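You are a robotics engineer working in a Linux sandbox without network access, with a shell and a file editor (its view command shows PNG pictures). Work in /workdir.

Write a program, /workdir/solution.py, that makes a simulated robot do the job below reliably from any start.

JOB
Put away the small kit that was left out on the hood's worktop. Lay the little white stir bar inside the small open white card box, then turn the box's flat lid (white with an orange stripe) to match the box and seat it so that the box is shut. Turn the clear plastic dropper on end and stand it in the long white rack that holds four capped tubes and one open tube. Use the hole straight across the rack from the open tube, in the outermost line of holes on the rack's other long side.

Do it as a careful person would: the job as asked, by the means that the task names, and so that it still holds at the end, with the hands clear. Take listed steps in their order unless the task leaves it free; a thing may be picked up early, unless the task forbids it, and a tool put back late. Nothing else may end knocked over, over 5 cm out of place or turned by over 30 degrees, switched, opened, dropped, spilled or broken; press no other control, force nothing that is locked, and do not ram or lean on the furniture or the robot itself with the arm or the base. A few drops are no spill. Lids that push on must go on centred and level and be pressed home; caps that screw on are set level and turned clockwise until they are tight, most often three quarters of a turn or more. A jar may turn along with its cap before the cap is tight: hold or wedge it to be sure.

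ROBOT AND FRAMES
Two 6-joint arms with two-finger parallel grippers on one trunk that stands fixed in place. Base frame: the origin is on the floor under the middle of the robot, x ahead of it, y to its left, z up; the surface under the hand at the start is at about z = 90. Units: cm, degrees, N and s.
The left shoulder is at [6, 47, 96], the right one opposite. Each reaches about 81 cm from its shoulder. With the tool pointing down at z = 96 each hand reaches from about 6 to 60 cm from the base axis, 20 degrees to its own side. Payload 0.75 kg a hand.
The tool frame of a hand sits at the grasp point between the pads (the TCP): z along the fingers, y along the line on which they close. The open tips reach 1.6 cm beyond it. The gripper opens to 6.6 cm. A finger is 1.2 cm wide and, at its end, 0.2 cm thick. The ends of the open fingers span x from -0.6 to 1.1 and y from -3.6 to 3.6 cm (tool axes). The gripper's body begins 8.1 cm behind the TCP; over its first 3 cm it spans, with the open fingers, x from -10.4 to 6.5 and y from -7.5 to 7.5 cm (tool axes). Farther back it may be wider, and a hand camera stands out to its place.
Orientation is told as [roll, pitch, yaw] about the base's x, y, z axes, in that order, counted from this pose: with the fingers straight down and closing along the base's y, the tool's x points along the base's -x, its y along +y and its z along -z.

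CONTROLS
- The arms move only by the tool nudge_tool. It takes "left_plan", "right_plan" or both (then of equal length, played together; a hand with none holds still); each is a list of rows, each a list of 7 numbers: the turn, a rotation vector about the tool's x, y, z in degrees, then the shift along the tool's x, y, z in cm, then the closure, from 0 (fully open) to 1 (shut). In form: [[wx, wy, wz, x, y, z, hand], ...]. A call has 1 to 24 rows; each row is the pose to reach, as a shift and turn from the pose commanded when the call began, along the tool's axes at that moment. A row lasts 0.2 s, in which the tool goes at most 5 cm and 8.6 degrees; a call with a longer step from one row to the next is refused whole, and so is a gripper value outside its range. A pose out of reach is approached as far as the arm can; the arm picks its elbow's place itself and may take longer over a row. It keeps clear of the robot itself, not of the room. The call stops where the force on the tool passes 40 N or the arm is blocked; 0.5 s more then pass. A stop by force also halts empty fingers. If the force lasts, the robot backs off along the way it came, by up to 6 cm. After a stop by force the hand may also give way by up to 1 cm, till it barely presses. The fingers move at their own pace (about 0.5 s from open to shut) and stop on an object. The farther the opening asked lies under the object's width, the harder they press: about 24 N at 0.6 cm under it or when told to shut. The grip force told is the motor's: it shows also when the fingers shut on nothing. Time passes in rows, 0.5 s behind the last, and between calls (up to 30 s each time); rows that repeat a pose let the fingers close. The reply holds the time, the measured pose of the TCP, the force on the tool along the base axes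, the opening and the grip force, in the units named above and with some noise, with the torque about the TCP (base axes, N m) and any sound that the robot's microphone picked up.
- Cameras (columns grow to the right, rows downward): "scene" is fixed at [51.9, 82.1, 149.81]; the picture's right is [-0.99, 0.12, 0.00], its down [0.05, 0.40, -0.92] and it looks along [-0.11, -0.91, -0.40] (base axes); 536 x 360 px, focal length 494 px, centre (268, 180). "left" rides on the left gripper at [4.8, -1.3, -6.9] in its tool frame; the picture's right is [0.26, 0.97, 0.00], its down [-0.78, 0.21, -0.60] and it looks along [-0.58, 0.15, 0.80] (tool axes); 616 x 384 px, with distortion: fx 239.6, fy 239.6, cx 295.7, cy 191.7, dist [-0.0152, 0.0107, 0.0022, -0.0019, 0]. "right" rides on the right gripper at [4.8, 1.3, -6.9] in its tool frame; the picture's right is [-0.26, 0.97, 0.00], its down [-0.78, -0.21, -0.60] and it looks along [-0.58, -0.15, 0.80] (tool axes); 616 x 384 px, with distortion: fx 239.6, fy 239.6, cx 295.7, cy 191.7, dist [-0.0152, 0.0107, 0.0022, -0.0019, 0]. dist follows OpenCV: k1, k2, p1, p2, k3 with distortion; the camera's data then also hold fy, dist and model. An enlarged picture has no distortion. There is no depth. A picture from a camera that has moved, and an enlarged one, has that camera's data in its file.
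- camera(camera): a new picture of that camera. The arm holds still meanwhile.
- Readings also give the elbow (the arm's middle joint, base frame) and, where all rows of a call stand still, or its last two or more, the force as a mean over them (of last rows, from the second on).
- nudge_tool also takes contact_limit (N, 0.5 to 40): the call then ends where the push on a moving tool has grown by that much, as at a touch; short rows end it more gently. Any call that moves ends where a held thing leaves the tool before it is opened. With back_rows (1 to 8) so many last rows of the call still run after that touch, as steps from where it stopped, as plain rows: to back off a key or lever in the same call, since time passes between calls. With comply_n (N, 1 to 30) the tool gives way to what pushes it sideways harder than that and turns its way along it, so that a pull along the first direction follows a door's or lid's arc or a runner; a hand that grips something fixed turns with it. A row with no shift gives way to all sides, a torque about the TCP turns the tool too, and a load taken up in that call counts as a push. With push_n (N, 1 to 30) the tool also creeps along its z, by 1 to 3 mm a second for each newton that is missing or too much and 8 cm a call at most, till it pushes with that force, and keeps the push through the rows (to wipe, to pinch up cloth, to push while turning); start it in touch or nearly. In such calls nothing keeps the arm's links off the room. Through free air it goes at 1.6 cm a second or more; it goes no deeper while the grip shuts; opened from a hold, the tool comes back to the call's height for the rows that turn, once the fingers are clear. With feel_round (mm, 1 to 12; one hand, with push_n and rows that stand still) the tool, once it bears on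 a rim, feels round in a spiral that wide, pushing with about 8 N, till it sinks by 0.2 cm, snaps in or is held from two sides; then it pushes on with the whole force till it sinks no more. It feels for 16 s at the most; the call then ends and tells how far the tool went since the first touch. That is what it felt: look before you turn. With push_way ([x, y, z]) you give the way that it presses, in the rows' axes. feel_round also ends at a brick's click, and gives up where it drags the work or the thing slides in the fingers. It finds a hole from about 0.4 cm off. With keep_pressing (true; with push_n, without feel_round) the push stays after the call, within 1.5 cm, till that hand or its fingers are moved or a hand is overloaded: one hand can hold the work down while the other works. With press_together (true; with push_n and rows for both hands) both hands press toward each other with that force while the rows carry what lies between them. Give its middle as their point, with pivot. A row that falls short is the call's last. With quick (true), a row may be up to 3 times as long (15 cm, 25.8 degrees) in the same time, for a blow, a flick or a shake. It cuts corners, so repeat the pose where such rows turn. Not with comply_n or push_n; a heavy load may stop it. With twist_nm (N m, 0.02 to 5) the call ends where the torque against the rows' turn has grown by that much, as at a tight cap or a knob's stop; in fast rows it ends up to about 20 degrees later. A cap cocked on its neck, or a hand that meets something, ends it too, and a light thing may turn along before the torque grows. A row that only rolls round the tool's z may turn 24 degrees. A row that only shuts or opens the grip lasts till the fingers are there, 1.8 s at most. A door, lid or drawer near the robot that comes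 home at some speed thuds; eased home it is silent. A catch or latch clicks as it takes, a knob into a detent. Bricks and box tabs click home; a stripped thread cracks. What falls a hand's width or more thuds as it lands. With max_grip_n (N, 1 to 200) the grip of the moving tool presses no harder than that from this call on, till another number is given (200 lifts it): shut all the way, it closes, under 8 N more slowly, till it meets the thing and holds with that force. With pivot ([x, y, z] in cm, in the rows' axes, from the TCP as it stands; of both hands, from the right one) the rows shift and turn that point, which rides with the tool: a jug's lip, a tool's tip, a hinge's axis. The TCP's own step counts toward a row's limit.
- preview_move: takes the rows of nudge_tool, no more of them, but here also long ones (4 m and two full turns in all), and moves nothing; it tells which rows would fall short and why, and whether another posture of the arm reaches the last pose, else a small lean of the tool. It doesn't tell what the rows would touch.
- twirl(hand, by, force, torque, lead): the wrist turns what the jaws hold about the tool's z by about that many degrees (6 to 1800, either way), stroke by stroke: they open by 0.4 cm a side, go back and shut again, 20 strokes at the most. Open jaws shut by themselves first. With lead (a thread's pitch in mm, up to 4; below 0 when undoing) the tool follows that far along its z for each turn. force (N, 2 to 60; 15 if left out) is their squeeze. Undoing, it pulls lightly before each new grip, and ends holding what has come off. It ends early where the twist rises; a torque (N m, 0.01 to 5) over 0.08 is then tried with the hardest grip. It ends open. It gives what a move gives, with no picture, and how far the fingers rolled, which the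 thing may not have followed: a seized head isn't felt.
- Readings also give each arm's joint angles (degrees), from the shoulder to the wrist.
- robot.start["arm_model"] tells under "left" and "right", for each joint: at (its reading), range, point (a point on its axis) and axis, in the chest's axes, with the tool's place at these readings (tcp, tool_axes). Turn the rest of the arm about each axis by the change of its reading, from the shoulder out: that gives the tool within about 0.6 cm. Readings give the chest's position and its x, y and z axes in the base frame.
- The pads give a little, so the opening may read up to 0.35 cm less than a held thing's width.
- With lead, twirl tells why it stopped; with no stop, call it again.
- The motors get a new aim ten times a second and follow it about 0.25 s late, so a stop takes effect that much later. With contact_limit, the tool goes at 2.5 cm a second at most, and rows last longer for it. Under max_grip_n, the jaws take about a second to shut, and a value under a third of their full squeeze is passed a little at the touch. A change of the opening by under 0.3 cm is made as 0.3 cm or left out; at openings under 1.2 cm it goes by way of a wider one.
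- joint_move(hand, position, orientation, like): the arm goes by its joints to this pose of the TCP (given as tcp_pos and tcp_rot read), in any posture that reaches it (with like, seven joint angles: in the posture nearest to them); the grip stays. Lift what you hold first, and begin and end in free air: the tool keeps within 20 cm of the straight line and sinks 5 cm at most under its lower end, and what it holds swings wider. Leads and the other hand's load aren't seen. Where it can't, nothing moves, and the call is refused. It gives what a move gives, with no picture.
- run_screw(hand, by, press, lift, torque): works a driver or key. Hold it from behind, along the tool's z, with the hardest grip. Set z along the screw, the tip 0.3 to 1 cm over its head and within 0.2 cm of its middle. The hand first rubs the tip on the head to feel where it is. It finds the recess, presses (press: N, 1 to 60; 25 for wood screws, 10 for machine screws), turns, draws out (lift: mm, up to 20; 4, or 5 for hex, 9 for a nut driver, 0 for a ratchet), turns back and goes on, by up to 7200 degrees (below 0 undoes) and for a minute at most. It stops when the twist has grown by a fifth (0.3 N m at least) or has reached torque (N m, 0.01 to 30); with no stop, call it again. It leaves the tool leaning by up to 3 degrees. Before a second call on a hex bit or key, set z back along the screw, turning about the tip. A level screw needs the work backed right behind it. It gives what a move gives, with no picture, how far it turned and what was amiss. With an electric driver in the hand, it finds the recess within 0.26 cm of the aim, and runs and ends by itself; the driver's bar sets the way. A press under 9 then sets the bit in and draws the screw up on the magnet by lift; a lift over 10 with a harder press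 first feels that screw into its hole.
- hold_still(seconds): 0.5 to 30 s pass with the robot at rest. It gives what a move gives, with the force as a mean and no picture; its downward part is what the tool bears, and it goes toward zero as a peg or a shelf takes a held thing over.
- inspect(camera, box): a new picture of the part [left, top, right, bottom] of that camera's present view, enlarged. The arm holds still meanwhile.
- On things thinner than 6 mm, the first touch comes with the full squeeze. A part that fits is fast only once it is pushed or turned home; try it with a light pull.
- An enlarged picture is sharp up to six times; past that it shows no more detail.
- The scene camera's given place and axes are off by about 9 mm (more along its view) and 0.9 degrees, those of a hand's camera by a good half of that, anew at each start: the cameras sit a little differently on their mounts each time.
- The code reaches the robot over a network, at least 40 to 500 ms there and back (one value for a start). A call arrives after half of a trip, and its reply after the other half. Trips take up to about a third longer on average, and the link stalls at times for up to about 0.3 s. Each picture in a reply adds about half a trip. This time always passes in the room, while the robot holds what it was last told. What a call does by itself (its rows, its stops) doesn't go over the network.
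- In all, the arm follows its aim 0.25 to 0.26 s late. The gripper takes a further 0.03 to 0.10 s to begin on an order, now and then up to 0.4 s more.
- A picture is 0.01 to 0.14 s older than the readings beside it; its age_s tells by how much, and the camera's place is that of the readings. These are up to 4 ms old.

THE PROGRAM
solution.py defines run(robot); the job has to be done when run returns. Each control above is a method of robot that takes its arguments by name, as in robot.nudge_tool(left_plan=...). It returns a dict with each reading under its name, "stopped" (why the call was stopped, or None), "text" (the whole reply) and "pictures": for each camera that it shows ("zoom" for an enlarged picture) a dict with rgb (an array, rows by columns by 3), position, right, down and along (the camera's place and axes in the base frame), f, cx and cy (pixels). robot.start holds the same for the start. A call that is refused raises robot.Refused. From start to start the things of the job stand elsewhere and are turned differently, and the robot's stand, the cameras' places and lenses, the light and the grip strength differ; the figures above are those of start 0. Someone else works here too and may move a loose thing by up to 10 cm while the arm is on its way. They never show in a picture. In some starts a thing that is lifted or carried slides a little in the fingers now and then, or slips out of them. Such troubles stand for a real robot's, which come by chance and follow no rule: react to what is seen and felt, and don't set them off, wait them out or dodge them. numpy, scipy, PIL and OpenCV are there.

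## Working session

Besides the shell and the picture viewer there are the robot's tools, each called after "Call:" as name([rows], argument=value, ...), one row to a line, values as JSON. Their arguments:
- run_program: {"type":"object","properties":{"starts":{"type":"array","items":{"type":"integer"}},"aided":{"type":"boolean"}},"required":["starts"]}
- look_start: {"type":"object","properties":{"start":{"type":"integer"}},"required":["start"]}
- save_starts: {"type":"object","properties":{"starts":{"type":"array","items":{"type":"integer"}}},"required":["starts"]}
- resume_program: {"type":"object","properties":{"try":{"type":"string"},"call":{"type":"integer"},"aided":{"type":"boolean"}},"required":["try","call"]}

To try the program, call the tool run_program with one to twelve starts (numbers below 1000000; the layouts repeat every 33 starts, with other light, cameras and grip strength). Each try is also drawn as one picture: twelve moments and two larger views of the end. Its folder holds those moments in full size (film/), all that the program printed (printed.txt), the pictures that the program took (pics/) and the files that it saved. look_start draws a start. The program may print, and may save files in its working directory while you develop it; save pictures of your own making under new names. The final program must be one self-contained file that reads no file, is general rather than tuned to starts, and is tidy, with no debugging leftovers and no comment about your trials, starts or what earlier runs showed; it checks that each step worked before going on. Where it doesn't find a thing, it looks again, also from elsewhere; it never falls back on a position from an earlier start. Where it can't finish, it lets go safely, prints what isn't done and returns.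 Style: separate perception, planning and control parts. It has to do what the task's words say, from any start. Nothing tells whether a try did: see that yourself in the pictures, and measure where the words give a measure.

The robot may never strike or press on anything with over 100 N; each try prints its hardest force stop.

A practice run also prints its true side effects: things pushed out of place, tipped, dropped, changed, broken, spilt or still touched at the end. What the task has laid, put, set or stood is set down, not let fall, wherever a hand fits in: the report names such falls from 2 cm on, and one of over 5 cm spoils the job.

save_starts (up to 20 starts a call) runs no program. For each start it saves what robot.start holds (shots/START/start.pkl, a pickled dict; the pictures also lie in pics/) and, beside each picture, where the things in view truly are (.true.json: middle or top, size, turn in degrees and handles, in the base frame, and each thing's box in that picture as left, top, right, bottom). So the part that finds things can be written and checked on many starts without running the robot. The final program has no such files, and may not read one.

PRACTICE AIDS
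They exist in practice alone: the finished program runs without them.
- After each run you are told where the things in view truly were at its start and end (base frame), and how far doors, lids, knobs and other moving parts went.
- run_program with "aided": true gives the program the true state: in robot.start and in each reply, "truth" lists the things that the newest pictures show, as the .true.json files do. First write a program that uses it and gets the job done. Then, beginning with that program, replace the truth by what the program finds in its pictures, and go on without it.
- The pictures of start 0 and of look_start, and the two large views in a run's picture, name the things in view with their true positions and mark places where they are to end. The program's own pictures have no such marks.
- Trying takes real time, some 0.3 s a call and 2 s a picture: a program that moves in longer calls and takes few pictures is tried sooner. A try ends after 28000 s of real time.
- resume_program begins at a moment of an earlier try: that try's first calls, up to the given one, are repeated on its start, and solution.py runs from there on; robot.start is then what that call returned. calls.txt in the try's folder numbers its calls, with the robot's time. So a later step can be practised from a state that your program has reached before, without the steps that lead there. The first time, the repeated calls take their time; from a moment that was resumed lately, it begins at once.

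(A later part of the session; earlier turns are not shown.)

```bash
cd /workdir; cat src/p7_job.py
```

```text
# ----------------------------------------------------------------------------------------------
# The job: looking, picking, placing and checking
# ----------------------------------------------------------------------------------------------

class Load(NamedTuple):
    """A thing in the fingers: its pose in the tool's frame, and the opening that it keeps."""
    shape: Shape
    pose: np.ndarray
    width: float

    def too_deep(self):
        """Whether the fingertips stand out so far under the lid that they would land on the box's rim."""
        tips = np.r_[finger(self.width, -1), finger(self.width, 1)]
        return self.shape is LID and apply(inverse(self.pose), tips)[:, 2].min() < -0.45


class Job:
    PATIENCE = 14

    def __init__(self, robot):
        self.pictures = {name: Picture(data) for name, data in robot.start["pictures"].items()}
        self.arms = {side: Arm(robot, self.first_estimate(robot.start, side)) for side in ("left", "right")}
        self.robot, self.looks, self.box_moves = robot, [], []
        self.misses = self.setbacks = self.rightings = 0
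        self.arm = self.cameras = self.world = self.planner = self.load = None

    def first_estimate(self, start, side):
        picture = self.pictures[side]
        estimate = Estimate(Kinematics(start, side), inverse(read_pose(start, side)) @ picture.told,
                            self.pictures["scene"].told)
        estimate.fingers = trace_fingers(picture, estimate.mount(), FULL_OPENING, search=True)
        estimate.solve()
        return estimate

    def find_hood(self):
        """Find the hood in the first pictures, or else with the arms drawn back out of the way."""
        hood = Hood.find(list(self.pictures.values()), 3.0)
        for fold in (HALF_FOLDED, FOLDED):
            if hood is None:
                for arm in self.arms.values():
                    arm.follow([[arm.joints[0], *fold, arm.joints[5]]])
                cameras = [Cameras(self.robot, arm.estimate) for arm in self.arms.values()]
                hood = Hood.find([cameras[0].scene()] + [camera.hand() for camera in cameras], 3.0)
        if hood is None:
            raise Missing("the hood's hotplate was not found")
        return hood

    def prepare(self):
        """Choose the arm that is nearer to the work, and fold the other one away."""
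        for arm in self.arms.values():
            arm.synchronise()
        hood = self.find_hood()
        idle, busy = ("right", "left") if hood.area()[:, 1].mean() > 25 else ("left", "right")
        self.arm, self.world = self.arms[idle], World(self.arms[idle].estimate, hood)
        self.fold()
        self.arm, self.world = self.arms[busy], World(self.arms[busy].estimate, hood)
        self.cameras = Cameras(self.robot, self.arm.estimate)
        self.planner = Planner(self.arm.kinematics, self.world)

    def survey(self):
        """Find all the things, and look at them closely enough to learn the arm's errors."""
        self.find(*self.world.missing)
        for shape in (RACK, RACK, DROPPER, LID, BOX):
            self.study(shape)

    # Moving

    def space(self, empty_opening=None, floor=Space.OVER_LOOSE_THINGS):
        arm, load, solids = self.arm, self.load, self.world.solids()
        if load is None:
            return Space(arm.kinematics, solids, floor, empty_opening or arm.opening)
        return Space(arm.kinematics, solids, floor, arm.opening, apply(load.pose, load.shape.cloud()))

    def travel(self, posture):
        if not np.isfinite(posture).all():
            raise Trouble("a place is out of reach")
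        space, here = self.space(), self.arm.joints
        low = space.low_route(here, posture) if self.load else None
        way = space.route(here, posture) if low is None else low
        if way is None:
            raise Trouble("no free way was found")
        print("travel", "low" if low is not None else len(way))  # dbg
        self.arm.follow(way[1:], pace=1.8 if self.load else 2.5, corners=low is None)

    def go(self, tool):
        self.travel(self.arm.kinematics.solve(tool))

    def fold(self):
        waist, *_, roll = self.arm.joints
        self.travel(np.array([waist, *FOLDED, np.clip(roll, -90, 90)]))

    # Looking

    def lens(self):
        """The hand camera as it sits on the tool."""
        lens = copy.copy(self.pictures[self.arm.side])
        lens.pose, lens.free = self.arm.estimate.mount(), np.ones_like(lens.free)
        return lens

    def unloaded(self, picture):
        """The picture without the part that shows the load."""
        if self.load is None:
            return picture
        return picture.without([solid.cloud(1.2) for solid in
                                self.load.shape.solids(self.arm.tool @ self.load.pose)])

    def observe(self, shape):
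        """Update the world from where the hand is, and tell whether the thing was seen."""
        picture = self.cameras.hand()
        seen = self.world.follow(self.unloaded(picture))
        if shape in self.world.stays:
            enlarged = self.cameras.closer(picture, apply(self.world.pose(shape), shape.corners()))
            seen += self.world.follow(self.unloaded(enlarged), [shape]) if enlarged else []
        return shape in seen

    def face(self, points, distance):
        """Bring the hand camera to a fresh view of the points."""
        posture = plan_look(self.space(FULL_OPENING), self.lens(), points, self.arm.joints, distance,
                            self.looks[-6:])
        self.looks.append(posture)
        self.travel(posture)
        if self.load is None:
            self.arm.grip(FULL_OPENING)

    def study(self, shape):
        self.find(shape)
        self.face(apply(self.world.pose(shape), shape.corners()), 20.0 if shape is RACK else 17.0)
        return self.observe(shape)

    def scan(self, patches, distance):
        """Look at these patches of the worktop, and take up missing things that show there."""
        world, pictures = self.world, []
        for points in patches:
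            self.face(points, distance)
            picture = self.cameras.hand()
            enlarged = picture.glared(points) and self.cameras.closer(picture, points)
            pictures.append(self.unloaded(enlarged or picture))
            world.follow(pictures[-1])
        world.search(pictures, [LID, RACK, BOX])
        if world.hood.doubt:
            aimed = [world.estimate.aim(picture) for picture in pictures]
            world.hood = Hood.find(aimed, 0.0, world.hood.pose) or world.hood
        world.search(pictures)

    def find(self, *needed):
        """Look for missing things near their last places, then all over, until the needed are found."""
        world = self.world
        for shape in list(world.missing):
            if shape in world.last_seen and shape in world.missing:
                around = apply(world.last_seen.pop(shape), grid([-6, 0, 6], [-6, 0, 6], [0]))
                self.scan([around, around], 20.0)
        for _ in range(3):
            if set(needed) & set(world.missing):
                self.scan(world.hood.patches(with_rack=RACK in world.missing), 24.0)
        for shape in set(needed) & set(world.missing):
            raise Missing(f"the {shape.name} was not found")

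    def confirm(self, shape):
        """Measure the thing from here or from a better place; it is missing if it does not even show."""
        world = self.world
        world.showing.clear()
        for look in (self.observe, self.study):
            if shape in world.missing or look(shape):
                return
        if shape in world.stays and shape not in world.showing:
            world.lose(shape, world.pose(shape))

    def box_is_filled(self):
        for _ in range(2):
            if self.study(BOX):
                box, picture = self.world.pose(BOX), self.cameras.hand()
                if BOX.holds_bar(self.cameras.closer(picture, apply(box, BOX.corners())) or picture, box):
                    return True
        return False

    def dropper_in_rack(self):
        """The dropper's pose in its hole, as seen from both sides; or else it counts as missing."""
        world, pictures = self.world, []
        self.find(RACK)
        world.planted = [Solid(pose(None, world.hole(RACK.size[2])), (0, 0, 10.5), (0.5, 5.5), 0.5)]
        self.arm.grip(FULL_OPENING)
        if self.rightings:
            self.study(RACK)
        mouth = world.hole(RACK.size[2])
        for side in (-1, 1):
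            self.travel(plan_profile(self.space(), mouth, side, self.arm.joints))
            pictures.append(self.cameras.hand())
        standing = DROPPER.standing(pictures, mouth, RACK.size[2] - RACK.FLOOR)
        if standing is not None:
            world.remove(DROPPER)
        elif DROPPER not in world.missing:
            world.lose(DROPPER, pose(None, mouth))
        return standing

    def watch_load(self, just_lifted=False):
        """Check that the load is still held, and measure how it sits in the fingers."""
        shape, held, width = self.load
        if self.arm.opening < 0.5 * width:
            raise Trouble(f"the {shape.name} has left the fingers")
        if shape is LID or (shape is DROPPER and just_lifted):
            picture = self.cameras.hand()
            picture.pose = self.arm.estimate.mount()
            measure = trace_held_lid if shape is LID else trace_held_dropper
            self.load = Load(shape, measure(picture, held), width)

    # Picking and placing

    def near_to_pick(self, shape, place):
        """Bring the fingers over the thing, with a last look at it, and return the grip to use."""
        arm, world = self.arm, self.world
        for _ in range(5):
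            self.find(shape, place.host)
            lying, (_, grip) = world.pose(shape), self.planner.transfer(shape, place, arm.joints)
            layout = world.layout(shape, BOX)
            if grip is None or world.askew(shape):
                for doubted in world.layout(shape, place.host):
                    self.study(doubted)
                raise Trouble(f"no grip takes the {shape.name} to its place")
            back = -APPROACH * downward(lying @ grip)
            arm.grip(FULL_OPENING if shape in (LID, BOX) else 4.0)
            self.travel(plan_hover(self.space(), self.lens(), apply(lying, shape.corners()),
                                   shifted(lying @ grip, back), arm.tool))
            for watched in [shape] if world.aboard(LID) else layout:
                self.confirm(watched)
            if world.still(layout):
                arm.grip(GRASPS[shape].opening)
                self.go(shifted(world.pose(shape) @ grip, back))
                self.observe(shape)
                if world.still(layout):
                    return grip
        raise Trouble(f"the {shape.name} could not be seen from close by")

    def pick(self, shape, place):
        """Take the thing with a grip that suits its place; tell whether it lay on the box."""
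        self.misses += 1
        arm, world, grasp, grip = self.arm, self.world, GRASPS[shape], self.near_to_pick(shape, place)
        lying, aboard = world.pose(shape), world.aboard(shape)
        goal, way = lying @ grip, downward(lying @ grip)
        for height in (1.8, 0.7) if grasp.on_worktop else (1.8, 0.0):
            self.lower(shifted(goal, -height * way), TIPS)
        height = arm.touch(goal, way, lowest=0.1 if aboard else -1.0) if grasp.on_worktop else 0.0
        print("touch", height, arm.miss(goal))  # dbg
        if height > 0.6:
            raise Trouble(f"the fingers met something above the {shape.name}")
        if aboard:
            arm.relax()
        self.pinch(shape, shifted(lying, 0.0 if aboard else height * UP), grip)
        arm.line(shifted(goal, -(1.2 if aboard else grasp.lift) * way), learn=False)
        self.watch_load(just_lifted=True)
        return aboard

    def pinch(self, shape, lying, grip):
        """Shut the fingers on the thing, and make sure that they have it."""
        arm, world, grasp = self.arm, self.world, GRASPS[shape]
        world.handled.add(shape)
        arm.grip(0.0, grasp.force)
        print("width", arm.opening)  # dbg
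        if arm.opening > grasp.widths[1]:
            arm.relax()
            arm.grip(0.0)
            print("Width again", arm.opening)  # dbg
        if not grasp.widths[0] < arm.opening < grasp.widths[1]:
            arm.grip(grasp.opening)
            world.lose(shape, lying)
            raise Trouble(f"the fingers missed the {shape.name}")
        self.load = Load(shape, centred(inverse(arm.tool) @ lying, apply(grip, TIPS)), arm.opening)
        self.misses = 0
        world.remove(shape)

    def right_dropper(self, leaning, place):
        """Take the dropper by its stem where it leans in its hole, and turn it upright."""
        arm, world = self.arm, self.world
        found = self.planner.regrip(leaning, arm.joints)
        if found is None:
            raise Trouble("no grip rights the leaning dropper")
        leaning, grip = found
        arm.grip(3.0)
        self.go(shifted(leaning @ grip, place.retreat(leaning @ grip)))
        arm.settle(leaning @ grip)
        self.pinch(DROPPER, leaning, grip)
        world.planted = []
        arm.line(shifted(self.aim_load(place, arm.tool), 0.6 * UP), pace=0.3, learn=False)

    def lower(self, goal, point):
        """Go down to a tool pose through what should be free air."""
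        self.arm.line(goal, learn=False)
        if self.arm.miss(goal, point)[2] < -0.7:
            raise Trouble("the hand was held up on its way down")
        self.arm.settle(goal, point=point)

    def aim_load(self, place, keep=None):
        _, goal = self.planner.placing(self.load.shape, place, inverse(self.load.pose), self.arm.joints, keep)
        if goal is None:
            raise Trouble(f"the {self.load.shape.name} cannot be brought to its place as it is held")
        return goal

    def near_to_place(self, place):
        """Carry the load over its place, with a last look at both, and return the tool's goal."""
        world, host = self.world, place.host
        if host is None:
            self.go(shifted(self.aim_load(place), place.rise * UP))
            self.watch_load()
            return self.aim_load(place, self.arm.tool)
        for _ in range(5):
            self.find(host)
            goal, layout = self.aim_load(place), world.layout(host)
            self.travel(plan_hover(self.space(), self.lens(), place.landmarks(world),
                                   shifted(goal, place.rise * UP), self.arm.tool))
            self.watch_load()
            self.confirm(host)
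            if world.still(layout):
                goal = self.aim_load(place, goal)
                self.go(shifted(goal, place.rise * UP))
                self.watch_load()
                self.observe(host)
                if world.still(layout):
                    return self.aim_load(place, goal)
        raise Trouble(f"the {host.name} keeps moving")

    def set_down(self, place, there=False):
        """Carry the load to its place, unless it is there, and lower it; the pose at which it bears."""
        arm = self.arm
        goal = self.aim_load(place, arm.tool) if there else self.near_to_place(place)
        point = apply(self.load.pose, self.load.shape.lead)
        for height in place.steps[-1:] if there else place.steps:
            self.lower(shifted(goal, height * UP), point)
        print("above", arm.miss(goal, point))  # dbg
        height = arm.touch(goal, -UP, point) if place.bears else 0.0
        print("touch", height, arm.miss(goal, point))  # dbg
        return shifted(goal, height * UP)

    def nestle(self, place, seated):
        """Lift the dropper's tip, lay its stem against the hole's corner, and set the tip down again."""
        arm, tip = self.arm, apply(self.load.pose, DROPPER.lead)
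        arm.settle(shifted(seated, 0.6 * UP), point=tip)
        seated = shifted(seated, place.corner(self.world))
        arm.line(shifted(seated, 0.6 * UP), pace=0.2, learn=False)
        print("nestled", arm.miss(seated, tip))  # dbg
        return shifted(seated, arm.touch(seated, -UP, tip) * UP)

    def let_go(self, place, seated):
        """Open the fingers gently and back off."""
        arm, (shape, held, width) = self.arm, self.load
        for opening in (width + 0.4, width + place.release):
            arm.grip(opening)
        self.load, resting = None, place.resting(self.world, seated @ held)
        if resting is not None:
            self.world.put(shape, resting)
        arm.line(shifted(arm.tool, place.retreat(arm.tool)), learn=False)

    def put(self, place):
        seated = self.set_down(place)
        if place.bears:
            self.arm.relax()
        self.let_go(place, seated)

    def press_home(self, seated):
        """Press the lid down on the box, harder if need be; it snaps as it takes hold."""
        arm = self.arm
        for depth in (1.4, 2.0):
            if not arm.snapped:
                arm.line(shifted(seated, -depth * UP), pace=0.3, learn=False)
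        print("pressed", arm.miss(seated, self.load.pose[:3, 3]), arm.snapped)  # dbg
        arm.relax()
        if not arm.snapped:
            raise Trouble("the lid has not snapped home")

    def lay_down(self):
        """Put the load on a part of the worktop close by that is free as far as is known."""
        shape, here = self.load.shape, levelled(self.arm.tool @ self.load.pose)
        self.world.wary = False
        try:
            spots, costs = self.planner.free_spots(shape)
            if self.planner.gap(shape, here) > 0.3:
                spots, costs = np.r_[spots, [here]], np.r_[costs, 0.0]
            self.put(OnTable(shape, spots, costs + abs(difference(spots, here)) @ [0.2, 0.2, 0, 0, 0, 0.02]))
        finally:
            self.world.wary = True

    def recover(self):
        """Get back into free air after a trouble, and keep a load only if it is worth another try."""
        arm, load = self.arm, self.load
        if load and load.shape is LID and arm.snapped:
            return
        if load and arm.opening < 0.5 * load.width:
            self.world.lose(load.shape, arm.tool @ load.pose)
            self.load = load = None
        room = self.space(floor=0.0).clearance(arm.joints[None])[0]
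        arm.rise(7.0 if load and load.shape is DROPPER and room < 0.3 else np.clip(4 - room, 0, 3.5))
        self.setbacks = self.setbacks + 1 if load else 0
        if load:
            self.watch_load()
            if load.shape in (BOX, DROPPER) or self.load.too_deep() or self.setbacks > 2:
                self.lay_down()

    # The three steps

    def make_room(self, steps):
        """Shift the box a little if it lies too awkwardly for the steps to come."""
        world = self.world
        self.find(BOX, *(shape for shape, _ in steps))
        if world.askew(LID) or world.aboard(LID):
            return
        before = world.pose(BOX)
        home = displaced(before, -sum(self.box_moves, np.zeros(6)))
        place = self.planner.box_shift(home, steps, self.arm.joints) if len(self.box_moves) < 3 else None
        if place:
            self.box_moves.append(np.zeros(6))
            self.pick(BOX, place)
            self.put(place)
            self.study(BOX)
            self.box_moves[-1] = difference(world.pose(BOX), before)

    def free_lid(self):
        """Draw the lid to a better spot if it leans on something or is hard to get at."""
        arm, world = self.arm, self.world
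        awkward = (world.askew(LID) or self.misses > 1
                   or self.planner.transfer(LID, OnBox(), arm.joints)[0] > 12 or FORCE_DRAG())
        drag = self.planner.lid_drag(arm.joints) if awkward else None
        if drag is not None:
            print("Drag", drag[1][:3, 3] - drag[0][:3, 3])  # dbg
            (start, end), lying, self.misses = drag, world.pose(LID), 0
            arm.grip(0.0, GRASPS[LID].force)
            self.go(shifted(start, APPROACH * UP))
            world.handled.add(LID)
            world.lose(LID, shifted(lying, (end - start)[:3, 3] / 2))
            self.lower(shifted(start, 0.8 * UP), TIPS)
            arm.touch(start, -UP)
            arm.wipe(start, end, 0.5 + tilt(lying) / 80)
            print("wiped", arm.miss(end))  # dbg
            arm.rise(APPROACH)

    def lay_bar(self):
        world = self.world
        if self.load is None:
            if BAR in world.handled and BAR in world.missing and self.box_is_filled():
                return world.remove(BAR)
            self.make_room([(BAR, InBox()), (LID, OnBox())])
            self.pick(BAR, InBox())
        self.put(InBox())
        if not self.box_is_filled():
            world.lose(BAR, self.arm.tool)
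            raise Trouble("the stir bar is not in the box")

    def seat_lid(self):
        arm, world, place, there = self.arm, self.world, OnBox(), False
        if self.load is None and not arm.snapped:
            self.find(LID, BOX)
            if not world.aboard(LID):
                self.free_lid()
            self.make_room([(LID, place)])
            there = self.pick(LID, place)
            if self.load.too_deep():
                raise Trouble("the lid sits too deep in the fingers")
        if not arm.snapped:
            self.press_home(self.set_down(place, there))
        if self.load:
            self.let_go(place, arm.tool)
        world.remove(BOX)

    def fetch_dropper(self, place):
        """Take the dropper, after laying it down anew if no good grip takes it straight to its place."""
        self.find(DROPPER, RACK)
        self.world.planted = []
        cost, _ = self.planner.transfer(DROPPER, place, self.arm.joints)
        stopover = self.planner.stopover(DROPPER, place, self.arm.joints) if cost > 4 else None
        if stopover and self.planner.transfer(DROPPER, stopover, self.arm.joints)[0] + 1 < cost:
            self.pick(DROPPER, stopover)
            self.put(stopover)
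        self.pick(DROPPER, place)

    def stand_dropper(self):
        world, place, leaning = self.world, InRack(), None
        if self.load is None and DROPPER in world.handled and DROPPER not in world.stays:
            leaning = self.dropper_in_rack()
            if DROPPER.upright(leaning):
                return
        if leaning is not None:
            self.rightings += 1
            if self.rightings > 5:
                return print("The dropper stands in its hole, but it leans.")
            self.right_dropper(leaning, place)
            if self.rightings == 3:
                raise Trouble("the dropper keeps leaning, and is to be laid down and taken afresh")
        elif self.load is None:
            self.fetch_dropper(place)
        self.let_go(place, self.nestle(place, self.set_down(place, there=leaning is not None)))
        if not DROPPER.upright(self.dropper_in_rack()):
            raise Trouble("the dropper does not stand upright in its hole")

    def withdraw(self):
        """Put down what is still held, and take the arm out of the way."""
        if self.load:
            self.lay_down()
        self.fold()

    def attempt(self, step):
        """Do a step, and try again after a trouble or a degenerate fit, while there is patience left."""
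        patience = self.PATIENCE
        while True:
            try:
                if patience < self.PATIENCE and self.arm:
                    self.recover()
                return step()
            except (Trouble, ValueError) as trouble:
                patience -= self.PATIENCE / 2 if isinstance(trouble, Missing) else 1
                if patience <= 0:
                    raise Trouble(trouble) from trouble
                print(f"Trying again: {trouble}.")


def run(robot):
    job = Job(robot)
    steps = [("laying the stir bar in the box", job.lay_bar),
             ("shutting the box with its lid", job.seat_lid),
             ("standing the dropper in the rack", job.stand_dropper)]
    try:
        job.attempt(job.prepare)
        job.attempt(job.survey)
        while steps:
            job.attempt(steps[0][1])
            del steps[0]
    except Trouble as trouble:
        print(f"Giving up, as {trouble}. Not done: {', '.join(name for name, _ in steps)}.")
    try:
        if job.arm:
            job.attempt(job.withdraw)
    except Trouble as trouble:
        print(f"The arm could not be taken out of the way, as {trouble}.")
```

```bash
cd /workdir; ls dev; cat dev/build.py; cat dev/debug_tail.py 2>/dev/null | head -120
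```

```text
__pycache__
aimed.py
an1.py
an2.py
an3.py
an4.py
an5.py
build.py
common.py
devrun.py
ed.py
ev.py
exp_afresh.py
exp_drop.py
exp_head.py
fing.py
fing2.py
first.py
geo1.py
hand.py
inject.py
kin0.py
lib.py
lp.py
map.py
mm.py
model.py
mont.py
ovl.py
rel.py
rep.py
replay.py
rob.py
scenecal.py
sfm.py
sheet.py
summ.py
t1.py
t10.py
t11.py
t12.py
t13.py
t14.py
t15.py
t16.py
t17.py
t18.py
t19.py
t2.py
t20.py
t21.py
t22.py
t23.py
t24.py
t25.py
t26.py
t27.py
t28.py
t29.py
t3.py
t30.py
t31.py
t32.py
t33.py
t34.py
t35.py
t4.py
t5.py
t6.py
t7.py
t8.py
t9.py
tab.py
tail.py
tip.py
tr.py
v1.py
viz.py
x
import glob,sys
parts=[open(f).read().strip('\n') for f in sorted(glob.glob('/workdir/src/p*.py'))]
s='\n\n\n'.join(parts)+'\n'
if 'final' in sys.argv:
    s=''.join(l for l in s.splitlines(True) if not l.rstrip().endswith('# dbg')).replace(' or FORCE_DRAG()','')
else: s+='\n\n'+open('/workdir/dev/tail.py').read()+'def FORCE_DRAG(): return False\n'
for a in sys.argv[1:]:
    if a.endswith('.py'): s+=open('/workdir/dev/'+a).read()
    if '=' in a: s+=a+'\n'
open('/workdir/solution.py','w').write(s); compile(s,'solution.py','exec'); print(len(s.splitlines()),'lines')
```

```bash
cd /workdir; cat src/p4_world.py; cat dev/tail.py; cat dev/inject.py; cat dev/exp_drop.py
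```

```text
# ----------------------------------------------------------------------------------------------
# Perception 3: one estimate of the arm's errors, the cameras' mounts and the things' places
# ----------------------------------------------------------------------------------------------

class View:
    """One standstill of the arm, with its joints as read; none for the fixed scene camera."""

    def __init__(self, joints=None):
        self.joints, self.wobble = joints, np.zeros(6)


class Stay:
    """One stay of a thing in one place."""

    def __init__(self, shape, T):
        self.shape, self.pose, self.first, self.confirmed = shape, T, T, False


class Sighting(NamedTuple):
    view: View
    stay: Stay
    marks: Marks


def by_camera(slope, thing, camera):
    """Turn a derivative by the thing's twist into one by the camera's twist."""
    lever = np.radians(np.cross(thing[:3, 3] - camera[:3, 3], slope[:, :3]))
    return -np.c_[slope[:, :3], slope[:, 3:] + lever]


class Estimate:
    """Fits the joints' offsets and sag, both cameras' errors and all stays to all sightings."""
    OFFSET, SAG, MOUNT, SCENE = np.s_[0:6], np.s_[6:12], np.s_[12:18], np.s_[18:24]
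    SPREAD = np.array([1.2, 1.2, 1.5, 2.5, 2.5, 3.0] + [0.01, 0.04, 0.1, 0.3, 0.5, 0.01]
                      + [0.5] * 6 + [0.7] * 3 + [0.6] * 3)
    WOBBLE = np.array([0.025] * 3 + [0.06] * 3)
    ROAM = np.array([3.0, 3.0, 10.0])

    def __init__(self, kinematics, hand_camera, scene_camera):
        self.kinematics, self.told_mount, self.told_scene = kinematics, hand_camera, scene_camera
        self.errors = np.zeros(len(self.SPREAD))
        self.scene = View()
        self.fingers = Marks.join([])
        self.sightings = []

    def true_joints(self, read, errors=None):
        errors = self.errors if errors is None else errors
        return read + errors[self.OFFSET] + errors[self.SAG] * self.kinematics.gravity(read)

    def read_joints(self, true):
        read = true - self.errors[self.OFFSET]
        return read + true - self.true_joints(read)

    def mount(self, errors=None):
        return displaced(self.told_mount, (self.errors if errors is None else errors)[self.MOUNT])

    def cameras(self, views, errors=None):
        errors = self.errors if errors is None else errors
        joints = np.array([np.zeros(6) if v.joints is None else v.joints for v in views])
        poses = self.kinematics.forward(self.true_joints(joints, errors)) @ self.mount(errors)
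        poses[[v.joints is None for v in views]] = displaced(self.told_scene, errors[self.SCENE])
        return displaced(poses, [v.wobble for v in views])

    def aim(self, picture):
        picture.pose = self.cameras([picture.view])[0]
        return picture

    def solve(self, softness=(30.0, 8.0, 3.0, 2.0, 2.0)):
        views = list(dict.fromkeys([self.scene] + [s.view for s in self.sightings]))
        stays = list(dict.fromkeys(s.stay for s in self.sightings))
        count = len(self.errors)
        spread = np.r_[self.SPREAD, np.tile(self.WOBBLE, len(views)), np.tile(self.ROAM, len(stays))]
        at = {v: count + 6 * i + np.arange(6) for i, v in enumerate(views)}
        at.update({s: count + 6 * len(views) + 3 * i + np.arange(3) for i, s in enumerate(stays)})
        level = [0, 1, 5]
        for soft in softness:
            cameras, mount = self.cameras(views), self.mount()
            chain = np.stack([difference(self.cameras(views, self.errors + 1e-3 * e), cameras)
                              for e in np.eye(count)], -1) / 1e-3
            misfit, slope = self.fingers.residuals(mount, np.eye(4))
            terms = [(np.arange(count)[self.MOUNT], by_camera(slope, np.eye(4), mount), misfit)]
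            for view, stay, marks in self.sightings:
                i = views.index(view)
                misfit, slope = marks.residuals(cameras[i], stay.pose)
                own = by_camera(slope, stay.pose, cameras[i])
                terms.append((np.r_[:count, at[view], at[stay]],
                              np.c_[own @ chain[i], own, slope[:, level]], misfit))
            state = np.concatenate([self.errors] + [v.wobble for v in views]
                                   + [difference(s.pose, s.first)[level] for s in stays])
            normal, gradient = np.diag(spread ** -2), state / spread ** 2
            for index, slope, misfit in terms:
                weighted = slope.T / (1 + (misfit / soft) ** 2)
                normal[np.ix_(index, index)] += weighted @ slope
                gradient[index] += weighted @ misfit
            step = -np.linalg.solve(normal, gradient)
            self.errors = self.errors + step[:count]
            for view in views:
                view.wobble = view.wobble + step[at[view]]
            for stay in stays:
                stay.pose = displaced(stay.pose, step[at[stay]] @ np.eye(6)[level])


class World:
    """Where the things are, as far as the pictures have shown."""
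    LEVEL = np.array([1.0, 1.0, 0.0, 0.0, 0.0, 6.0])

    def __init__(self, estimate, hood):
        self.estimate, self.hood = estimate, hood
        self.stays = {}
        self.missing = [LID, BOX, RACK, DROPPER, BAR]
        self.last_seen, self.refuted, self.handled, self.showing = {}, [], set(), set()
        self.planted, self.rack_was, self.wary = [], [], True

    def pose(self, shape):
        if shape not in self.stays:
            raise Trouble(f"the {shape.name} is not where it was")
        return self.stays[shape].pose

    def put(self, shape, T):
        self.remove(shape)
        self.stays[shape] = Stay(shape, T)

    def remove(self, shape):
        self.stays.pop(shape, None)
        self.missing = [other for other in self.missing if other is not shape]

    def lose(self, shape, near):
        if shape is RACK and self.stays[RACK].confirmed:
            self.rack_was = [s._replace(margin=s.margin + 2) for s in RACK.solids(near)]
        self.remove(shape)
        self.missing.append(shape)
        self.last_seen[shape] = levelled(near)

    def layout(self, *shapes):
        return {shape: self.pose(shape) for shape in shapes if shape in self.stays}

    def still(self, layout):
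        """Whether the things are known to be about where they were in that layout."""
        return all(shape in self.stays and shape.apart(self.pose(shape), T) < 1.2
                   for shape, T in layout.items())

    def aboard(self, shape):
        """Whether the thing lies on top of the box."""
        return shape in self.stays and self.pose(shape)[2, 3] > TABLE + BOX.size[2] - 0.01

    def askew(self, shape):
        """Whether the thing leans on something."""
        return shape in self.stays and tilt(self.pose(shape)) > 0.01

    def lid_astray(self):
        """Whether the lid may lie anywhere and anyhow, and so may be hiding other things."""
        return LID in self.handled and LID in self.missing

    def things(self, *but):
        return [solid for shape, stay in self.stays.items() if shape not in but
                for solid in shape.solids(stay.pose)]

    def solids(self, *but):
        """All that the arm has to keep clear of, save the given things."""
        solids = self.hood.solids() + self.things(*but) + ([] if DROPPER in but else self.planted)
        if RACK in self.missing:
            solids += self.rack_was or [self.hood.blanket(26.0, 11.0)]
        if BOX in self.missing and self.wary:
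            solids.append(self.hood.blanket(15.0, 3.0))
        return solids

    def unhidden(self, picture, shape):
        """The picture without the parts that show other things."""
        others = self.hood.fixtures()
        for other, stay in self.stays.items():
            under = stay.pose[2, 3] < self.stays.get(shape, stay).pose[2, 3] - 1
            if other is not shape and not under:
                others += other.solids(stay.pose)
        return self.estimate.aim(picture).without([solid.cloud() for solid in others])

    def slack(self, view):
        """How far from its expected place a thing may appear, for want of calibration."""
        views = {s.view for s in self.estimate.sightings}
        if view.joints is None:
            return 1.2 if view in views else 5.0
        return np.interp(len(views), [1, 2, 5], [5.0, 3.5, 1.2])

    def follow(self, picture, shapes=None, trusted=True):
        """Look for known things where they were, and return those that are seen.

        A trusted picture with a good view of a thing's place also tells that it has moved or gone.
        """
        fresh, movable, slack = [], [], self.slack(picture.view)
        trusted = trusted and not self.lid_astray()
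        for shape in [s for s in shapes or self.stays if s in self.stays]:
            if self.askew(shape) or (shape is BOX and self.aboard(LID)):
                continue
            stay, clear = self.stays[shape], self.unhidden(picture, shape)
            shown = share_shown(clear, shape, stay.pose)
            if shown < shape.glimpse:
                continue
            match = spot_near(clear, shape, stay.pose, slack)
            telling = trusted and unit(clear.eye - apply(stay.pose, shape.size[2] * UP))[2] > shape.steep
            if match.score > shape.sure and match.seen > (shape.glimpse if slack < 2 else 0.6):
                freedom = [0.4, 0.4, 0.1 * slack, 0.6 * slack, 0.6 * slack, 3]
                seeds = [match.pose, stay.pose] if shape is RACK and slack < 2 else [match.pose]
                marks = max((trace([clear], shape, seed, freedom, (0.35, 0.2, 0.15))[0][0] for seed in seeds),
                            key=lambda marks: len(marks.sigma))
                fresh += [Sighting(picture.view, stay, marks)] if len(marks.sigma) >= shape.fewest else []
                if shape.apart(match.pose, stay.pose) < 0.5:
                    self.showing.add(shape)
                if telling and match.seen > 0.65:
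                    movable.append(stay)
                    stay.confirmed = True
            elif (telling and shown > 0.65 and match.score * match.seen < 0.8 * shape.sure * shown
                  and not clear.glared(apply(stay.pose, shape.surroundings()))):
                self.lose(shape, stay.pose)
                self.refuted += [] if stay.confirmed else [(shape, stay.pose[:2, 3])]
        return [s.stay.shape for s in self.absorb(picture, fresh, movable)] if fresh else []

    def absorb(self, picture, fresh, movable):
        """Add sightings to the estimate. One that stands apart starts a new stay, or is left out."""
        old, kept = self.estimate.sightings, []
        self.estimate.sightings = old + fresh
        self.estimate.solve()
        self.estimate.aim(picture)
        for view, stay, marks in fresh:
            own = fit_pose([(marks, picture.pose)], stay.pose, self.LEVEL)
            if stay.shape.apart(own, stay.pose) < 0.15 + 3.0 / picture.scale(own[:3, 3]):
                kept.append(Sighting(view, stay, marks))
            elif stay in movable:
                self.put(stay.shape, own)
                kept.append(Sighting(view, self.stays[stay.shape], marks))
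        self.estimate.sightings = old + kept
        self.estimate.solve((3.0, 2.0, 2.0))
        self.estimate.aim(picture)
        return kept

    def candidate(self, clear, shape):
        """The likeliest place of a missing thing in one picture."""
        area = self.hood.area() + [[-4, -3], [10 if shape is RACK else 4, 8]]
        solids = self.hood.fixtures()[:1] + self.things(shape)
        wrong = [place for other, place in self.refuted if other is shape]

        def handicap(xy):
            points = np.dstack([xy, np.full(xy.shape[:2], TABLE + 0.1)])
            taken = np.min([solid.distance(points) + solid.margin for solid in solids], axis=0) < 0.3
            return taken + sum(0.25 * (np.linalg.norm(xy - place, axis=2) < 2.5) for place in wrong)

        return spot(clear, shape, area, np.arange(0, shape.period, shape.yaw_step),
                    handicap=handicap, step=0.18).pose

    def search_fallen_lid(self, pictures):
        """Take up the lid if it shows: flat on the worktop, flat on the box, or leaning."""
        pictures, seeds = [self.estimate.aim(picture) for picture in pictures], []
        area, yaws = self.hood.area() + [[-9, -4], [10, 10]], np.arange(0, 360, 10)
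        for picture in pictures:
            for lift in (0.0, 1.4, BOX.size[2]):
                match = spot(picture, LID, area, yaws, lift, step=0.25)
                if match.score * match.seen > 0.25:
                    seeds += [match.pose, match.pose @ pose(turn(2, 180), 2 * LID.STRIPE_AT * Y)]
        best, merit = None, LID.sure
        for seed in seeds:
            showing = [picture for picture in pictures if share_shown(picture, LID, seed) > 0.6]
            if showing:
                T = tumbled(showing, LID, seed)
                score = np.mean([scores(picture, LID, T[None]) for picture in showing])
                best, merit = (T, score) if score > merit else (best, merit)
        if best is not None:
            print("fallen", merit, best[:3, 3], tilt(best))  # dbg
            lifts = [lift for lift in (0.0, BOX.size[2])
                     if abs(apply(best, LID.corners()[::2])[:, 2] - TABLE - lift).max() < 0.5]
            self.put(LID, levelled(best, lifts[0]) if lifts else best)

    def search(self, pictures, shapes=None):
        """Take up those missing things on which the pictures agree."""
        for shape in [s for s in shapes or self.missing if s in self.missing]:
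            if shape is LID and self.lid_astray():
                self.search_fallen_lid(pictures)
                continue
            clears, best = [self.unhidden(picture, shape) for picture in pictures], (0.05, None)
            for T in [self.candidate(clear, shape) for clear in clears]:
                matches = [spot_near(c, shape, T, self.slack(c.view), 6.0) for c in clears]
                votes = [m.seen ** 2 * (m.score - shape.sure) for m in matches]
                if sum(votes) > best[0] and max(m.seen for m in matches) > 0.6:
                    best = (sum(votes), matches[np.argmax(votes)].pose, np.argsort(votes)[::-1])
            if best[1] is not None:
                self.put(shape, best[1])
                for i in best[2]:
                    self.follow(pictures[i], [shape], trusted=False)

    def hole(self, height=RACK.FLOOR):
        """The middle of the hole straight across the rack from the open tube."""
        return apply(self.pose(RACK), RACK.hole(RACK.OPEN_TUBE, 0, height))
import pickle, time, traceback
np.set_printoptions(suppress=True, linewidth=170, precision=2)
_run = run
class _Log:
    def __init__(s, robot): s.r = robot; s.log = [('start', {}, robot.start)]; s.Refused = robot.Refused; s.start = robot.start; s.notes = []; s.truth = {}
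    def __getattr__(s, n):
        def f(**k):
            r = getattr(s.r, n)(**k); s.log.append((n, k, r))
            for t in r.get('truth', []) or []: s.truth[t['name']] = t
            return r
        return f
_L = None
_lines = []
def print(*a):
    _lines.append(f'[{len(_L.log)-1}] ' + ' '.join(str(np.round(x, 2)) if isinstance(x, (float, np.ndarray)) else str(x) for x in a))
def _wrap(cls, name, after=None):
    f = getattr(cls, name)
    def g(self, *a, **k):
        if after is None: print('>', name, *[getattr(x, 'name', type(x).__name__) for x in a])
        r = f(self, *a, **k)
        if after: after(self, a, r)
        return r
    setattr(cls, name, g)
def _note(job, a, r):
    w = job.world
    _L.notes.append(dict(call=len(_L.log)-1, errors=job.arm.estimate.errors.copy(), stays={s.name: t.pose.copy() for s, t in w.stays.items()}, hood=w.hood.pose,
                         load=job.load and (job.load.shape.name, job.load.pose), tool=job.arm.tool, side=job.arm.side))
def _obs(job, a, r): _note(job, a, r); print('  observe', a[0].name, r, 'missing', [s.name for s in job.world.missing])
for _n in ('pick', 'set_down', 'let_go', 'press_home', 'study', 'fold'): _wrap(Job, _n)
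_wrap(Job, 'observe', _obs); _wrap(Job, 'watch_load', _note)
_wrap(World, 'put', lambda w, a, r: print('  world.put', a[0].name, a[1][:3, 3], heading(a[1][:, 0])))
_wrap(World, 'lose', lambda w, a, r: print('  world.lose', a[0].name))
def run(robot):
    global _L
    import builtins
    _L = _Log(robot); t0 = time.process_time()
    try: _run(_L)
    except Exception: print(traceback.format_exc()); builtins.print(traceback.format_exc()[-400:])
    finally:
        pickle.dump(_L.log, open('log.pkl', 'wb')); pickle.dump(_L.notes, open('notes.pkl', 'wb')); open('trace.txt', 'w').write('\n'.join(_lines) + '\n')
        builtins.print('\n'.join(l[:150] for l in _lines if l.split('] ', 1)[1][:1].isupper())[-500:], f'cpu {time.process_time()-t0:.0f}s calls {len(_L.log)}')
# ---- stress test: drops are injected at random moments of a carry
_INJ = dict(lid=3, drag=1)
_job = None
_init = Job.__init__
def _new(self, robot):
    global _job, _rng
    _job = self; _rng = np.random.default_rng(int(abs(robot.start['right_tcp_pos'][1]) * 1000) + 7); _init(self, robot)
Job.__init__ = _new
def FORCE_DRAG():
    if _INJ.get('drag', 0) and LID in _job.world.handled:
        _INJ['drag'] -= 1; return True
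    return False
_call = Arm.call
def _icall(self, control, **k):
    ld = _job.load; key = self.side + '_plan'
    if control == 'nudge_tool' and ld and _INJ.get(ld.shape.name, 0) and self.closure == 1.0 and self.opening > 0.5 * ld.width and np.abs(np.array(k[key])[:, :6]).max() > 0.01:
        rows = k[key]; here = self.tool @ ld.pose
        for i, r in enumerate(rows):
            T = self.tool @ pose(from_rotvec(r[:3]), r[3:6]) @ ld.pose
            near = BOX in _job.world.stays and 1.5 < np.linalg.norm((T - _job.world.pose(BOX))[:2, 3]) < 5.5
            if T[2, 3] > TABLE + 1.5 and _rng.random() < (0.3 if near else 0.025):
                _INJ[ld.shape.name] -= 1
                _call(self, control, **{key: rows[:i + 1] + [r[:6] + [1 - (ld.width + 0.8) / 6.6]] * 2})
                _call(self, control, **{key: [[0] * 6 + [1.0]] * 4})
                self.command = self.kinematics.forward(self.read + self.friction.lead(0))
                raise Trouble('INJECTED drop at %s' % (T[:3, 3] - (_job.world.pose(BOX)[:3, 3] if BOX in _job.world.stays else 0)).round(1))
    _call(self, control, **k)
Arm.call = _icall
# ---- experiment: repeated placing of the dropper with several inclines
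def _truth_line():
    T=_L.truth; d=T['dropper']; h=T['sample rack front hole']
    return f"tilt {d['tilt']} yaw {d['yaw']} c {(np.array(d['centre'])-h['top']).round(1)} rack {T['sample rack']['centre']}"
def _run(robot):
    job=Job(robot); job.attempt(job.prepare); job.attempt(job.survey); place=InRack()
    def first():
        world=job.world
        if job.load is None:
            job.find(DROPPER,RACK)
            cost, _ = job.planner.transfer(DROPPER, place, job.arm.joints)
            stopover = job.planner.stopover(DROPPER, place, job.arm.joints) if cost > 4 else None
            if stopover and job.planner.transfer(DROPPER, stopover, job.arm.joints)[0] + 1 < cost:
                job.pick(DROPPER, stopover); job.put(stopover)
            job.pick(DROPPER, place)
    InRack.INCLINE=np.r_[_INC[0],0]; job.attempt(first)
    there=False
    for inc,nxt in zip(_INC,_INC[1:]+[None]):
        seated=job.nestle(place,job.set_down(place,there)); a=_truth_line(); job.let_go(place,seated); job.arm.grip(FULL_OPENING)
        T=job.dropper_in_rack(); _note(job,0,0)
        print('exp',inc,a,'->',_truth_line(),'seen',None if T is None else np.degrees(np.arccos(-(T@DROPPER.axis)[2,0])))
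        if T is None or nxt is None: break
        InRack.INCLINE=np.r_[nxt,0]
        job.right_dropper(T,place); there=True
        print('regripped',_truth_line())

_np=Job.near_to_place
def _np2(job,place):
    g=_np(job,place)
    if place.host is RACK:
        p=job.cameras.scene(); job.cameras.closer(p,job.world.hole(0)+grid([-5,5],[0],[2,22]),pad=4)
    return g
Job.near_to_place=_np2
```

```bash
cd /workdir; grep -n "class Hood" -A75 src/p3_shapes.py; grep -n "class Solid" -A30 src/p*.py; grep -n "class Lid" -A25 src/p3_shapes.py; cat dev/replay.py; cat dev/lib.py | head -60
```

```text
298:class Hood:
299-    """The hood's fixtures, placed by the flask of cyan liquid that stands on the hotplate."""
300-    WORK = np.array([[-15.0, 7.0], [15.0, 46.0]])
301-    LIQUID = np.concatenate([np.c_[ring(radius, 0, 350, 36), np.full(36, height)]
302-                             for radius, height in [(6.3, 10.3), (4.3, 18.7)]])
303-
304-    def __init__(self, T, doubt):
305-        self.pose, self.doubt = T, doubt
306-
307-    @classmethod
308-    def likeness(cls, picture, T, near):
309-        """The area of the flask's outline that is cyan, less the area that is not, in cm2 at `near`."""
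310-        pixels = picture.project(apply(T, cls.LIQUID))
311-        pixels = pixels[pixels[:, 0] > NOWHERE]
312-        if len(pixels) < 3:
313-            return 0.0
314-        inside = np.zeros_like(picture.free, np.uint8)
315-        cv2.fillConvexPoly(inside, cv2.convexHull(np.rint(16 * pixels).astype(np.int32)), 1, shift=4)
316-        inside = (inside > 0) & (picture.free > 0)
317-        votes = np.clip((picture.channel("cyan")[inside] - 15) / 12, -0.7, 1)
318-        return votes.sum() * (np.linalg.norm(picture.eye - near[:3, 3] - 14 * UP) / picture.focal[0]) ** 2
319-
320-    @classmethod
321-    def find(cls, pictures, doubt, near=None):
322-        """The hood as these pictures show it, or None.
323-
324-        An arm may hide the flask in one of them, and the work beside it has to lie within reach.
325-        """
326-        def support(T, start, least=-np.inf):
327-            return sum(max(cls.likeness(picture, T, start), least) for picture in pictures)
328-
329-        starts = [] if near is None else [near]
330-        for picture in pictures if near is None else []:
331-            for blob in blobs(picture, "cyan", 30, 200):
332-                x, y, _ = picture.at_height(blob.mean(0), TABLE + 14)
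333-                starts += [flat(x, y, 0.0)] if 25 < x < 65 and abs(y) < 80 else []
334-        best, merit = None, 30.0
335-        for start in starts:
336-            T = start
337-            for step in (3, 3, 1.5, 1.5, 0.7, 0.7, 0.3, 0.3):
338-                T = max(shifted(T, step * grid([0, -1, 1], [0, -1, 1], [0])), key=lambda T: support(T, start))
339-            score = support(T, T, least=-15.0) - 8 * max(T[0, 3] - 57, 0)
340-            best, merit = (cls(T, doubt), score) if score > merit else (best, merit)
341-        return best
342-
343-    def area(self):
344-        return self.pose[:2, 3] + self.WORK
345-
346-    def patches(self, with_rack):
347-        """Parts of the worktop, each as points, that one picture apiece can cover."""
348-        parts = [((-14, -1), (10, 25)), ((-14, -1), (25, 40)), ((-2, 11), (25, 40)), ((-2, 11), (10, 25))]
349-        patches = [grid(np.linspace(*x, 3), np.linspace(*y, 3), [0]) for x, y in parts]
350-        patches += [grid([14, 22], [11, 18, 25], [5, 10])] if with_rack else []
351-        patches += [self.LIQUID[::4]] if self.doubt else []
352-        return [apply(self.pose, patch) for patch in patches]
353-
354-    def blanket(self, far, height):
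355-        """A layer over the work area that stands for things not yet found."""
356-        return block(self.pose, (self.WORK[0, 0], far), self.WORK[:, 1], (0, height))
357-
358-    def fixtures(self):
359-        """Hotplate, flask, thermometer and stand, then the hood's post and its sill."""
360-        T, axis = self.pose, (0, 0)
361-        return [block(T, (-15.1, 8.7), (-7.9, 7.5), (0, 7.8), margin=0.8),
362-                block(T, axis, axis, (0, 10), (7.6, 7.6), 0.8),
363-                block(T, axis, axis, (10, 13), (6.6, 6.6), 1.2),
364-                block(T, axis, axis, (13, 25), (6.6, 2.2), 1.5),
365-                block(T, axis, axis, (25, 42), (2.2, 2.2), 1.5),
366-                block(T, (0, 9), (-1.5, 1.5), (33, 42), margin=1.5),
367-                block(T, (7.5, 7.5), axis, (0, 50), (0.8, 0.8), 1.5),
368-                block(T, (-19.4, -16.0), (40.5, 43.4), (0, 90), margin=1.5),
369-                block(T, (-23, -16), (-20, 60), (0, 0.6))]
370-
371-    def solids(self):
372-        """The fixtures, and the other apparatus behind the rack and to both sides of the work."""
373-        T = self.pose
src/p3_shapes.py:35:class Solid(NamedTuple):
src/p3_shapes.py-36-    """An upright block, its sides rounded out by a radius that runs from its foot to its top."""
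src/p3_shapes.py-37-    foot: np.ndarray
src/p3_shapes.py-38-    size: tuple
src/p3_shapes.py-39-    radius: tuple = (0.0, 0.0)
src/p3_shapes.py-40-    margin: float = 0.0
src/p3_shapes.py-41-
src/p3_shapes.py-42-    def distance(self, points):
src/p3_shapes.py-43-        local = (points - self.foot[:3, 3]) @ self.foot[:3, :3]
src/p3_shapes.py-44-        beyond = abs(local[..., :2]) - np.array(self.size[:2]) / 2
src/p3_shapes.py-45-        side = (np.linalg.norm(np.maximum(beyond, 0), axis=-1) + np.minimum(beyond.max(-1), 0)
src/p3_shapes.py-46-                - np.interp(local[..., 2], [0, self.size[2]], self.radius))
src/p3_shapes.py-47-        over = local[..., 2] - self.size[2]
src/p3_shapes.py-48-        return (np.hypot(np.maximum(side, 0), np.maximum(over, 0))
src/p3_shapes.py-49-                + np.minimum(np.maximum(side, over), 0) - self.margin)
src/p3_shapes.py-50-
src/p3_shapes.py-51-    def cloud(self, spacing=3.0):
src/p3_shapes.py-52-        steps = [np.linspace(0, 1, 2 + int(s / spacing)) for s in self.size]
src/p3_shapes.py-53-        points = (grid(*steps) - [0.5, 0.5, 0]) * self.size
src/p3_shapes.py-54-        if max(self.radius):
src/p3_shapes.py-55-            radii = np.interp(points[:, 2], [0, self.size[2]], self.radius)[:, None, None]
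src/p3_shapes.py-56-            points = points[:, None] + radii * np.c_[ring(1.0), np.zeros(12)]
src/p3_shapes.py-57-        return apply(self.foot, points.reshape(-1, 3))
src/p3_shapes.py-58-
src/p3_shapes.py-59-
src/p3_shapes.py-60-def block(T, x, y, z, radius=(0.0, 0.0), margin=0.0):
src/p3_shapes.py-61-    """The solid that spans these ranges of frame T."""
src/p3_shapes.py-62-    return Solid(T @ pose(None, [np.mean(x), np.mean(y), z[0]]), tuple(np.ptp([x, y, z], axis=1)),
src/p3_shapes.py-63-                 radius, margin)
src/p3_shapes.py-64-
src/p3_shapes.py-65-
128:class Lid(Shape):
129-    name, size, period, play = "lid", (7.2, 4.2, 0.3), 360.0, 5.0
130-    STRIPE, STRIPE_AT = (6.4, 1.0), 1.3
131-    probes = (side_probes(*STRIPE, 0.45, 0.7, "orange", 0.3, 25, (0, STRIPE_AT))
132-              + [p for p in side_probes(*size[:2], 0.45, 0.7, "bright", 0.3, 15)
133-                 if p.inner[:, 1].min() < 1])
134-
135-    def edges(self, eye):
136-        top = self.size[2] * UP
137-        edges = [Edge(middle - half + top + self.STRIPE_AT * Y,
138-                      middle + half + top + self.STRIPE_AT * Y, out, "orange", least=12)
139-                 for middle, half, out in sides(*self.STRIPE)]
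140-        for middle, half, out in sides(*self.size[:2]):
141-            seen = max(0.0, unit(eye - middle) @ out)
142-            level = top / 2 if seen else top
143-            edges.append(Edge(middle - 0.9 * half + level, middle + 0.9 * half + level, out,
144-                              slack=0.02 + 0.15 * seen))
145-        return edges
146-
147-
148-class Box(Shape):
149-    name, size, play = "box", (7.0, 4.0, 2.7), 5.0
150-    WALL = 0.3
151-    probes = (side_probes(6.7, 3.7, 0.0, 0.6, "bright", 2.7, 10)
152-              + side_probes(6.7, 3.7, 0.0, -0.5, "bright", 2.7, 10))
153-
# replay logged replies through the current (or the run's own) code, stopping at a call
import pickle, numpy as np
class Stop(Exception): pass
class Fake:
    class Refused(Exception): pass
    def __init__(s,L,stop): s.L=L; s.i=0; s.stop=stop; s.start=L[0][2]
    def __getattr__(s,n):
        def f(**k):
            if s.i+1>s.stop or s.i+1>=len(s.L): raise Stop('end')
            if s.L[s.i+1][0]!=n: raise Stop(f'diverged at {s.i+1}: {n} vs {s.L[s.i+1][0]}')
            s.i+=1; return s.L[s.i][2]
        return f
def replay(G,run,stop,own=False):
    """returns (job, log, frames) ; G: globals holding the code"""
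    import sys
    L=pickle.load(open(f'/workdir/runs/{run}/log.pkl','rb'))
    if own:
        src=open(f'/workdir/runs/{run}/solution.py').read().split('\nimport pickle, time')[0]
        G=dict(__name__="own",FORCE_DRAG=lambda:False); exec(compile(src,'own','exec'),G)
    pr=G.get('print'); G["print"]=lambda *a:None
    jobs=[]; init=G['Job'].__init__
    def new(self,*a): jobs.append(self); init(self,*a)
    G['Job'].__init__=new; frames={}
    try: G['run'](Fake(L,stop))
    except Stop as e:
        if str(e)!='end': print(e)
        tb=sys.exc_info()[2]
        while tb: frames[tb.tb_frame.f_code.co_name]=tb.tb_frame.f_locals; tb=tb.tb_next
    finally:
        G['Job'].__init__=init; G.pop('print')
    return jobs[0],L,frames,G
import glob, pickle, os, sys, json, time
sys.path.insert(0,'/workdir/dev')
for _f in sorted(glob.glob('/workdir/src/p*.py')):
    exec(compile(open(_f).read(),_f,'exec'),globals())
np.set_printoptions(suppress=True,linewidth=170,precision=2)
from mont import mont
def loadlog(run): return pickle.load(open(f'/workdir/runs/{run}/log.pkl','rb'))
def FORCE_DRAG(): return False
```

```bash
cd /workdir; cut -c1-160 runs/053_start121/calls.txt | sed -n '140,275p' | awk '{print substr($0,1,90)}' | head -140
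```

```text
140 303.1 s nudge_tool
141 305.2 s nudge_tool
142 307.2 s nudge_tool
143 307.3 s camera
144 313.5 s nudge_tool
145 318.6 s nudge_tool
146 319.5 s nudge_tool
147 320.4 s joint_move
148 325.9 s nudge_tool
149 327.7 s nudge_tool
150 329.6 s nudge_tool
151 329.7 s camera
152 333.6 s nudge_tool
153 333.6 s camera
154 333.7 s inspect
155 340.6 s nudge_tool
156 340.7 s camera
157 341.2 s inspect
158 346.8 s nudge_tool
159 351.8 s nudge_tool
160 351.9 s camera
161 352.2 s inspect
162 354.1 s nudge_tool
163 354.9 s joint_move
164 360.6 s nudge_tool
165 363.2 s nudge_tool
166 363.2 s camera
167 363.7 s inspect
168 367.5 s nudge_tool
169 367.6 s camera
170 367.9 s inspect
171 369.8 s nudge_tool
172 370.6 s joint_move
173 374.9 s nudge_tool
174 374.9 s camera
175 375.1 s inspect
176 381.4 s nudge_tool
177 386.8 s nudge_tool
178 388.6 s nudge_tool
179 388.7 s camera
180 389.0 s inspect
181 390.7 s nudge_tool
182 391.5 s joint_move
183 394.4 s nudge_tool
184 394.4 s camera
185 394.9 s inspect
186 399.8 s nudge_tool
187 399.8 s camera
188 400.3 s inspect
189 401.9 s nudge_tool
190 402.7 s joint_move
191 408.5 s nudge_tool
192 413.9 s nudge_tool
193 414.6 s nudge_tool
194 414.7 s camera
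195 414.9 s inspect
196 420.4 s nudge_tool
197 421.6 s nudge_tool
198 421.7 s camera
199 422.1 s inspect
200 424.0 s nudge_tool
201 424.8 s joint_move
202 428.0 s nudge_tool
203 428.1 s camera
204 428.4 s inspect
205 432.2 s nudge_tool
206 432.3 s camera
207 432.6 s inspect
208 434.4 s nudge_tool
209 435.2 s joint_move
210 440.9 s nudge_tool
211 446.4 s nudge_tool
212 447.6 s nudge_tool
213 447.6 s camera
214 448.1 s inspect
215 451.3 s nudge_tool
216 451.3 s camera
217 451.7 s inspect
218 453.4 s nudge_tool
219 454.2 s joint_move
220 459.7 s nudge_tool
221 459.8 s camera
222 460.2 s inspect
223 465.8 s nudge_tool
224 470.8 s nudge_tool
225 470.8 s camera
226 471.2 s inspect
227 473.1 s nudge_tool
228 473.9 s joint_move
229 477.1 s nudge_tool
230 477.2 s camera
231 477.5 s inspect
232 483.1 s nudge_tool
233 483.9 s nudge_tool
234 484.0 s camera
235 484.4 s inspect
236 486.1 s nudge_tool
237 486.8 s joint_move
238 491.1 s nudge_tool
239 491.2 s camera
240 491.3 s inspect
241 496.9 s nudge_tool
242 502.0 s nudge_tool
243 502.1 s camera
244 502.5 s inspect
245 504.8 s nudge_tool
246 505.6 s joint_move
247 509.6 s nudge_tool
248 509.7 s camera
249 510.0 s inspect
250 515.0 s nudge_tool
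251 515.1 s camera
252 515.6 s inspect
253 517.0 s nudge_tool
254 517.8 s joint_move
255 523.5 s nudge_tool
256 525.1 s nudge_tool
257 525.1 s camera
258 525.3 s inspect
259 528.3 s nudge_tool
260 528.3 s camera
261 528.7 s inspect
262 530.6 s nudge_tool
263 531.4 s joint_move
264 536.3 s nudge_tool
265 536.3 s camera
266 536.8 s inspect
267 539.5 s nudge_tool
268 539.6 s camera
269 540.0 s inspect
270 545.8 s nudge_tool
271 546.5 s nudge_tool
```

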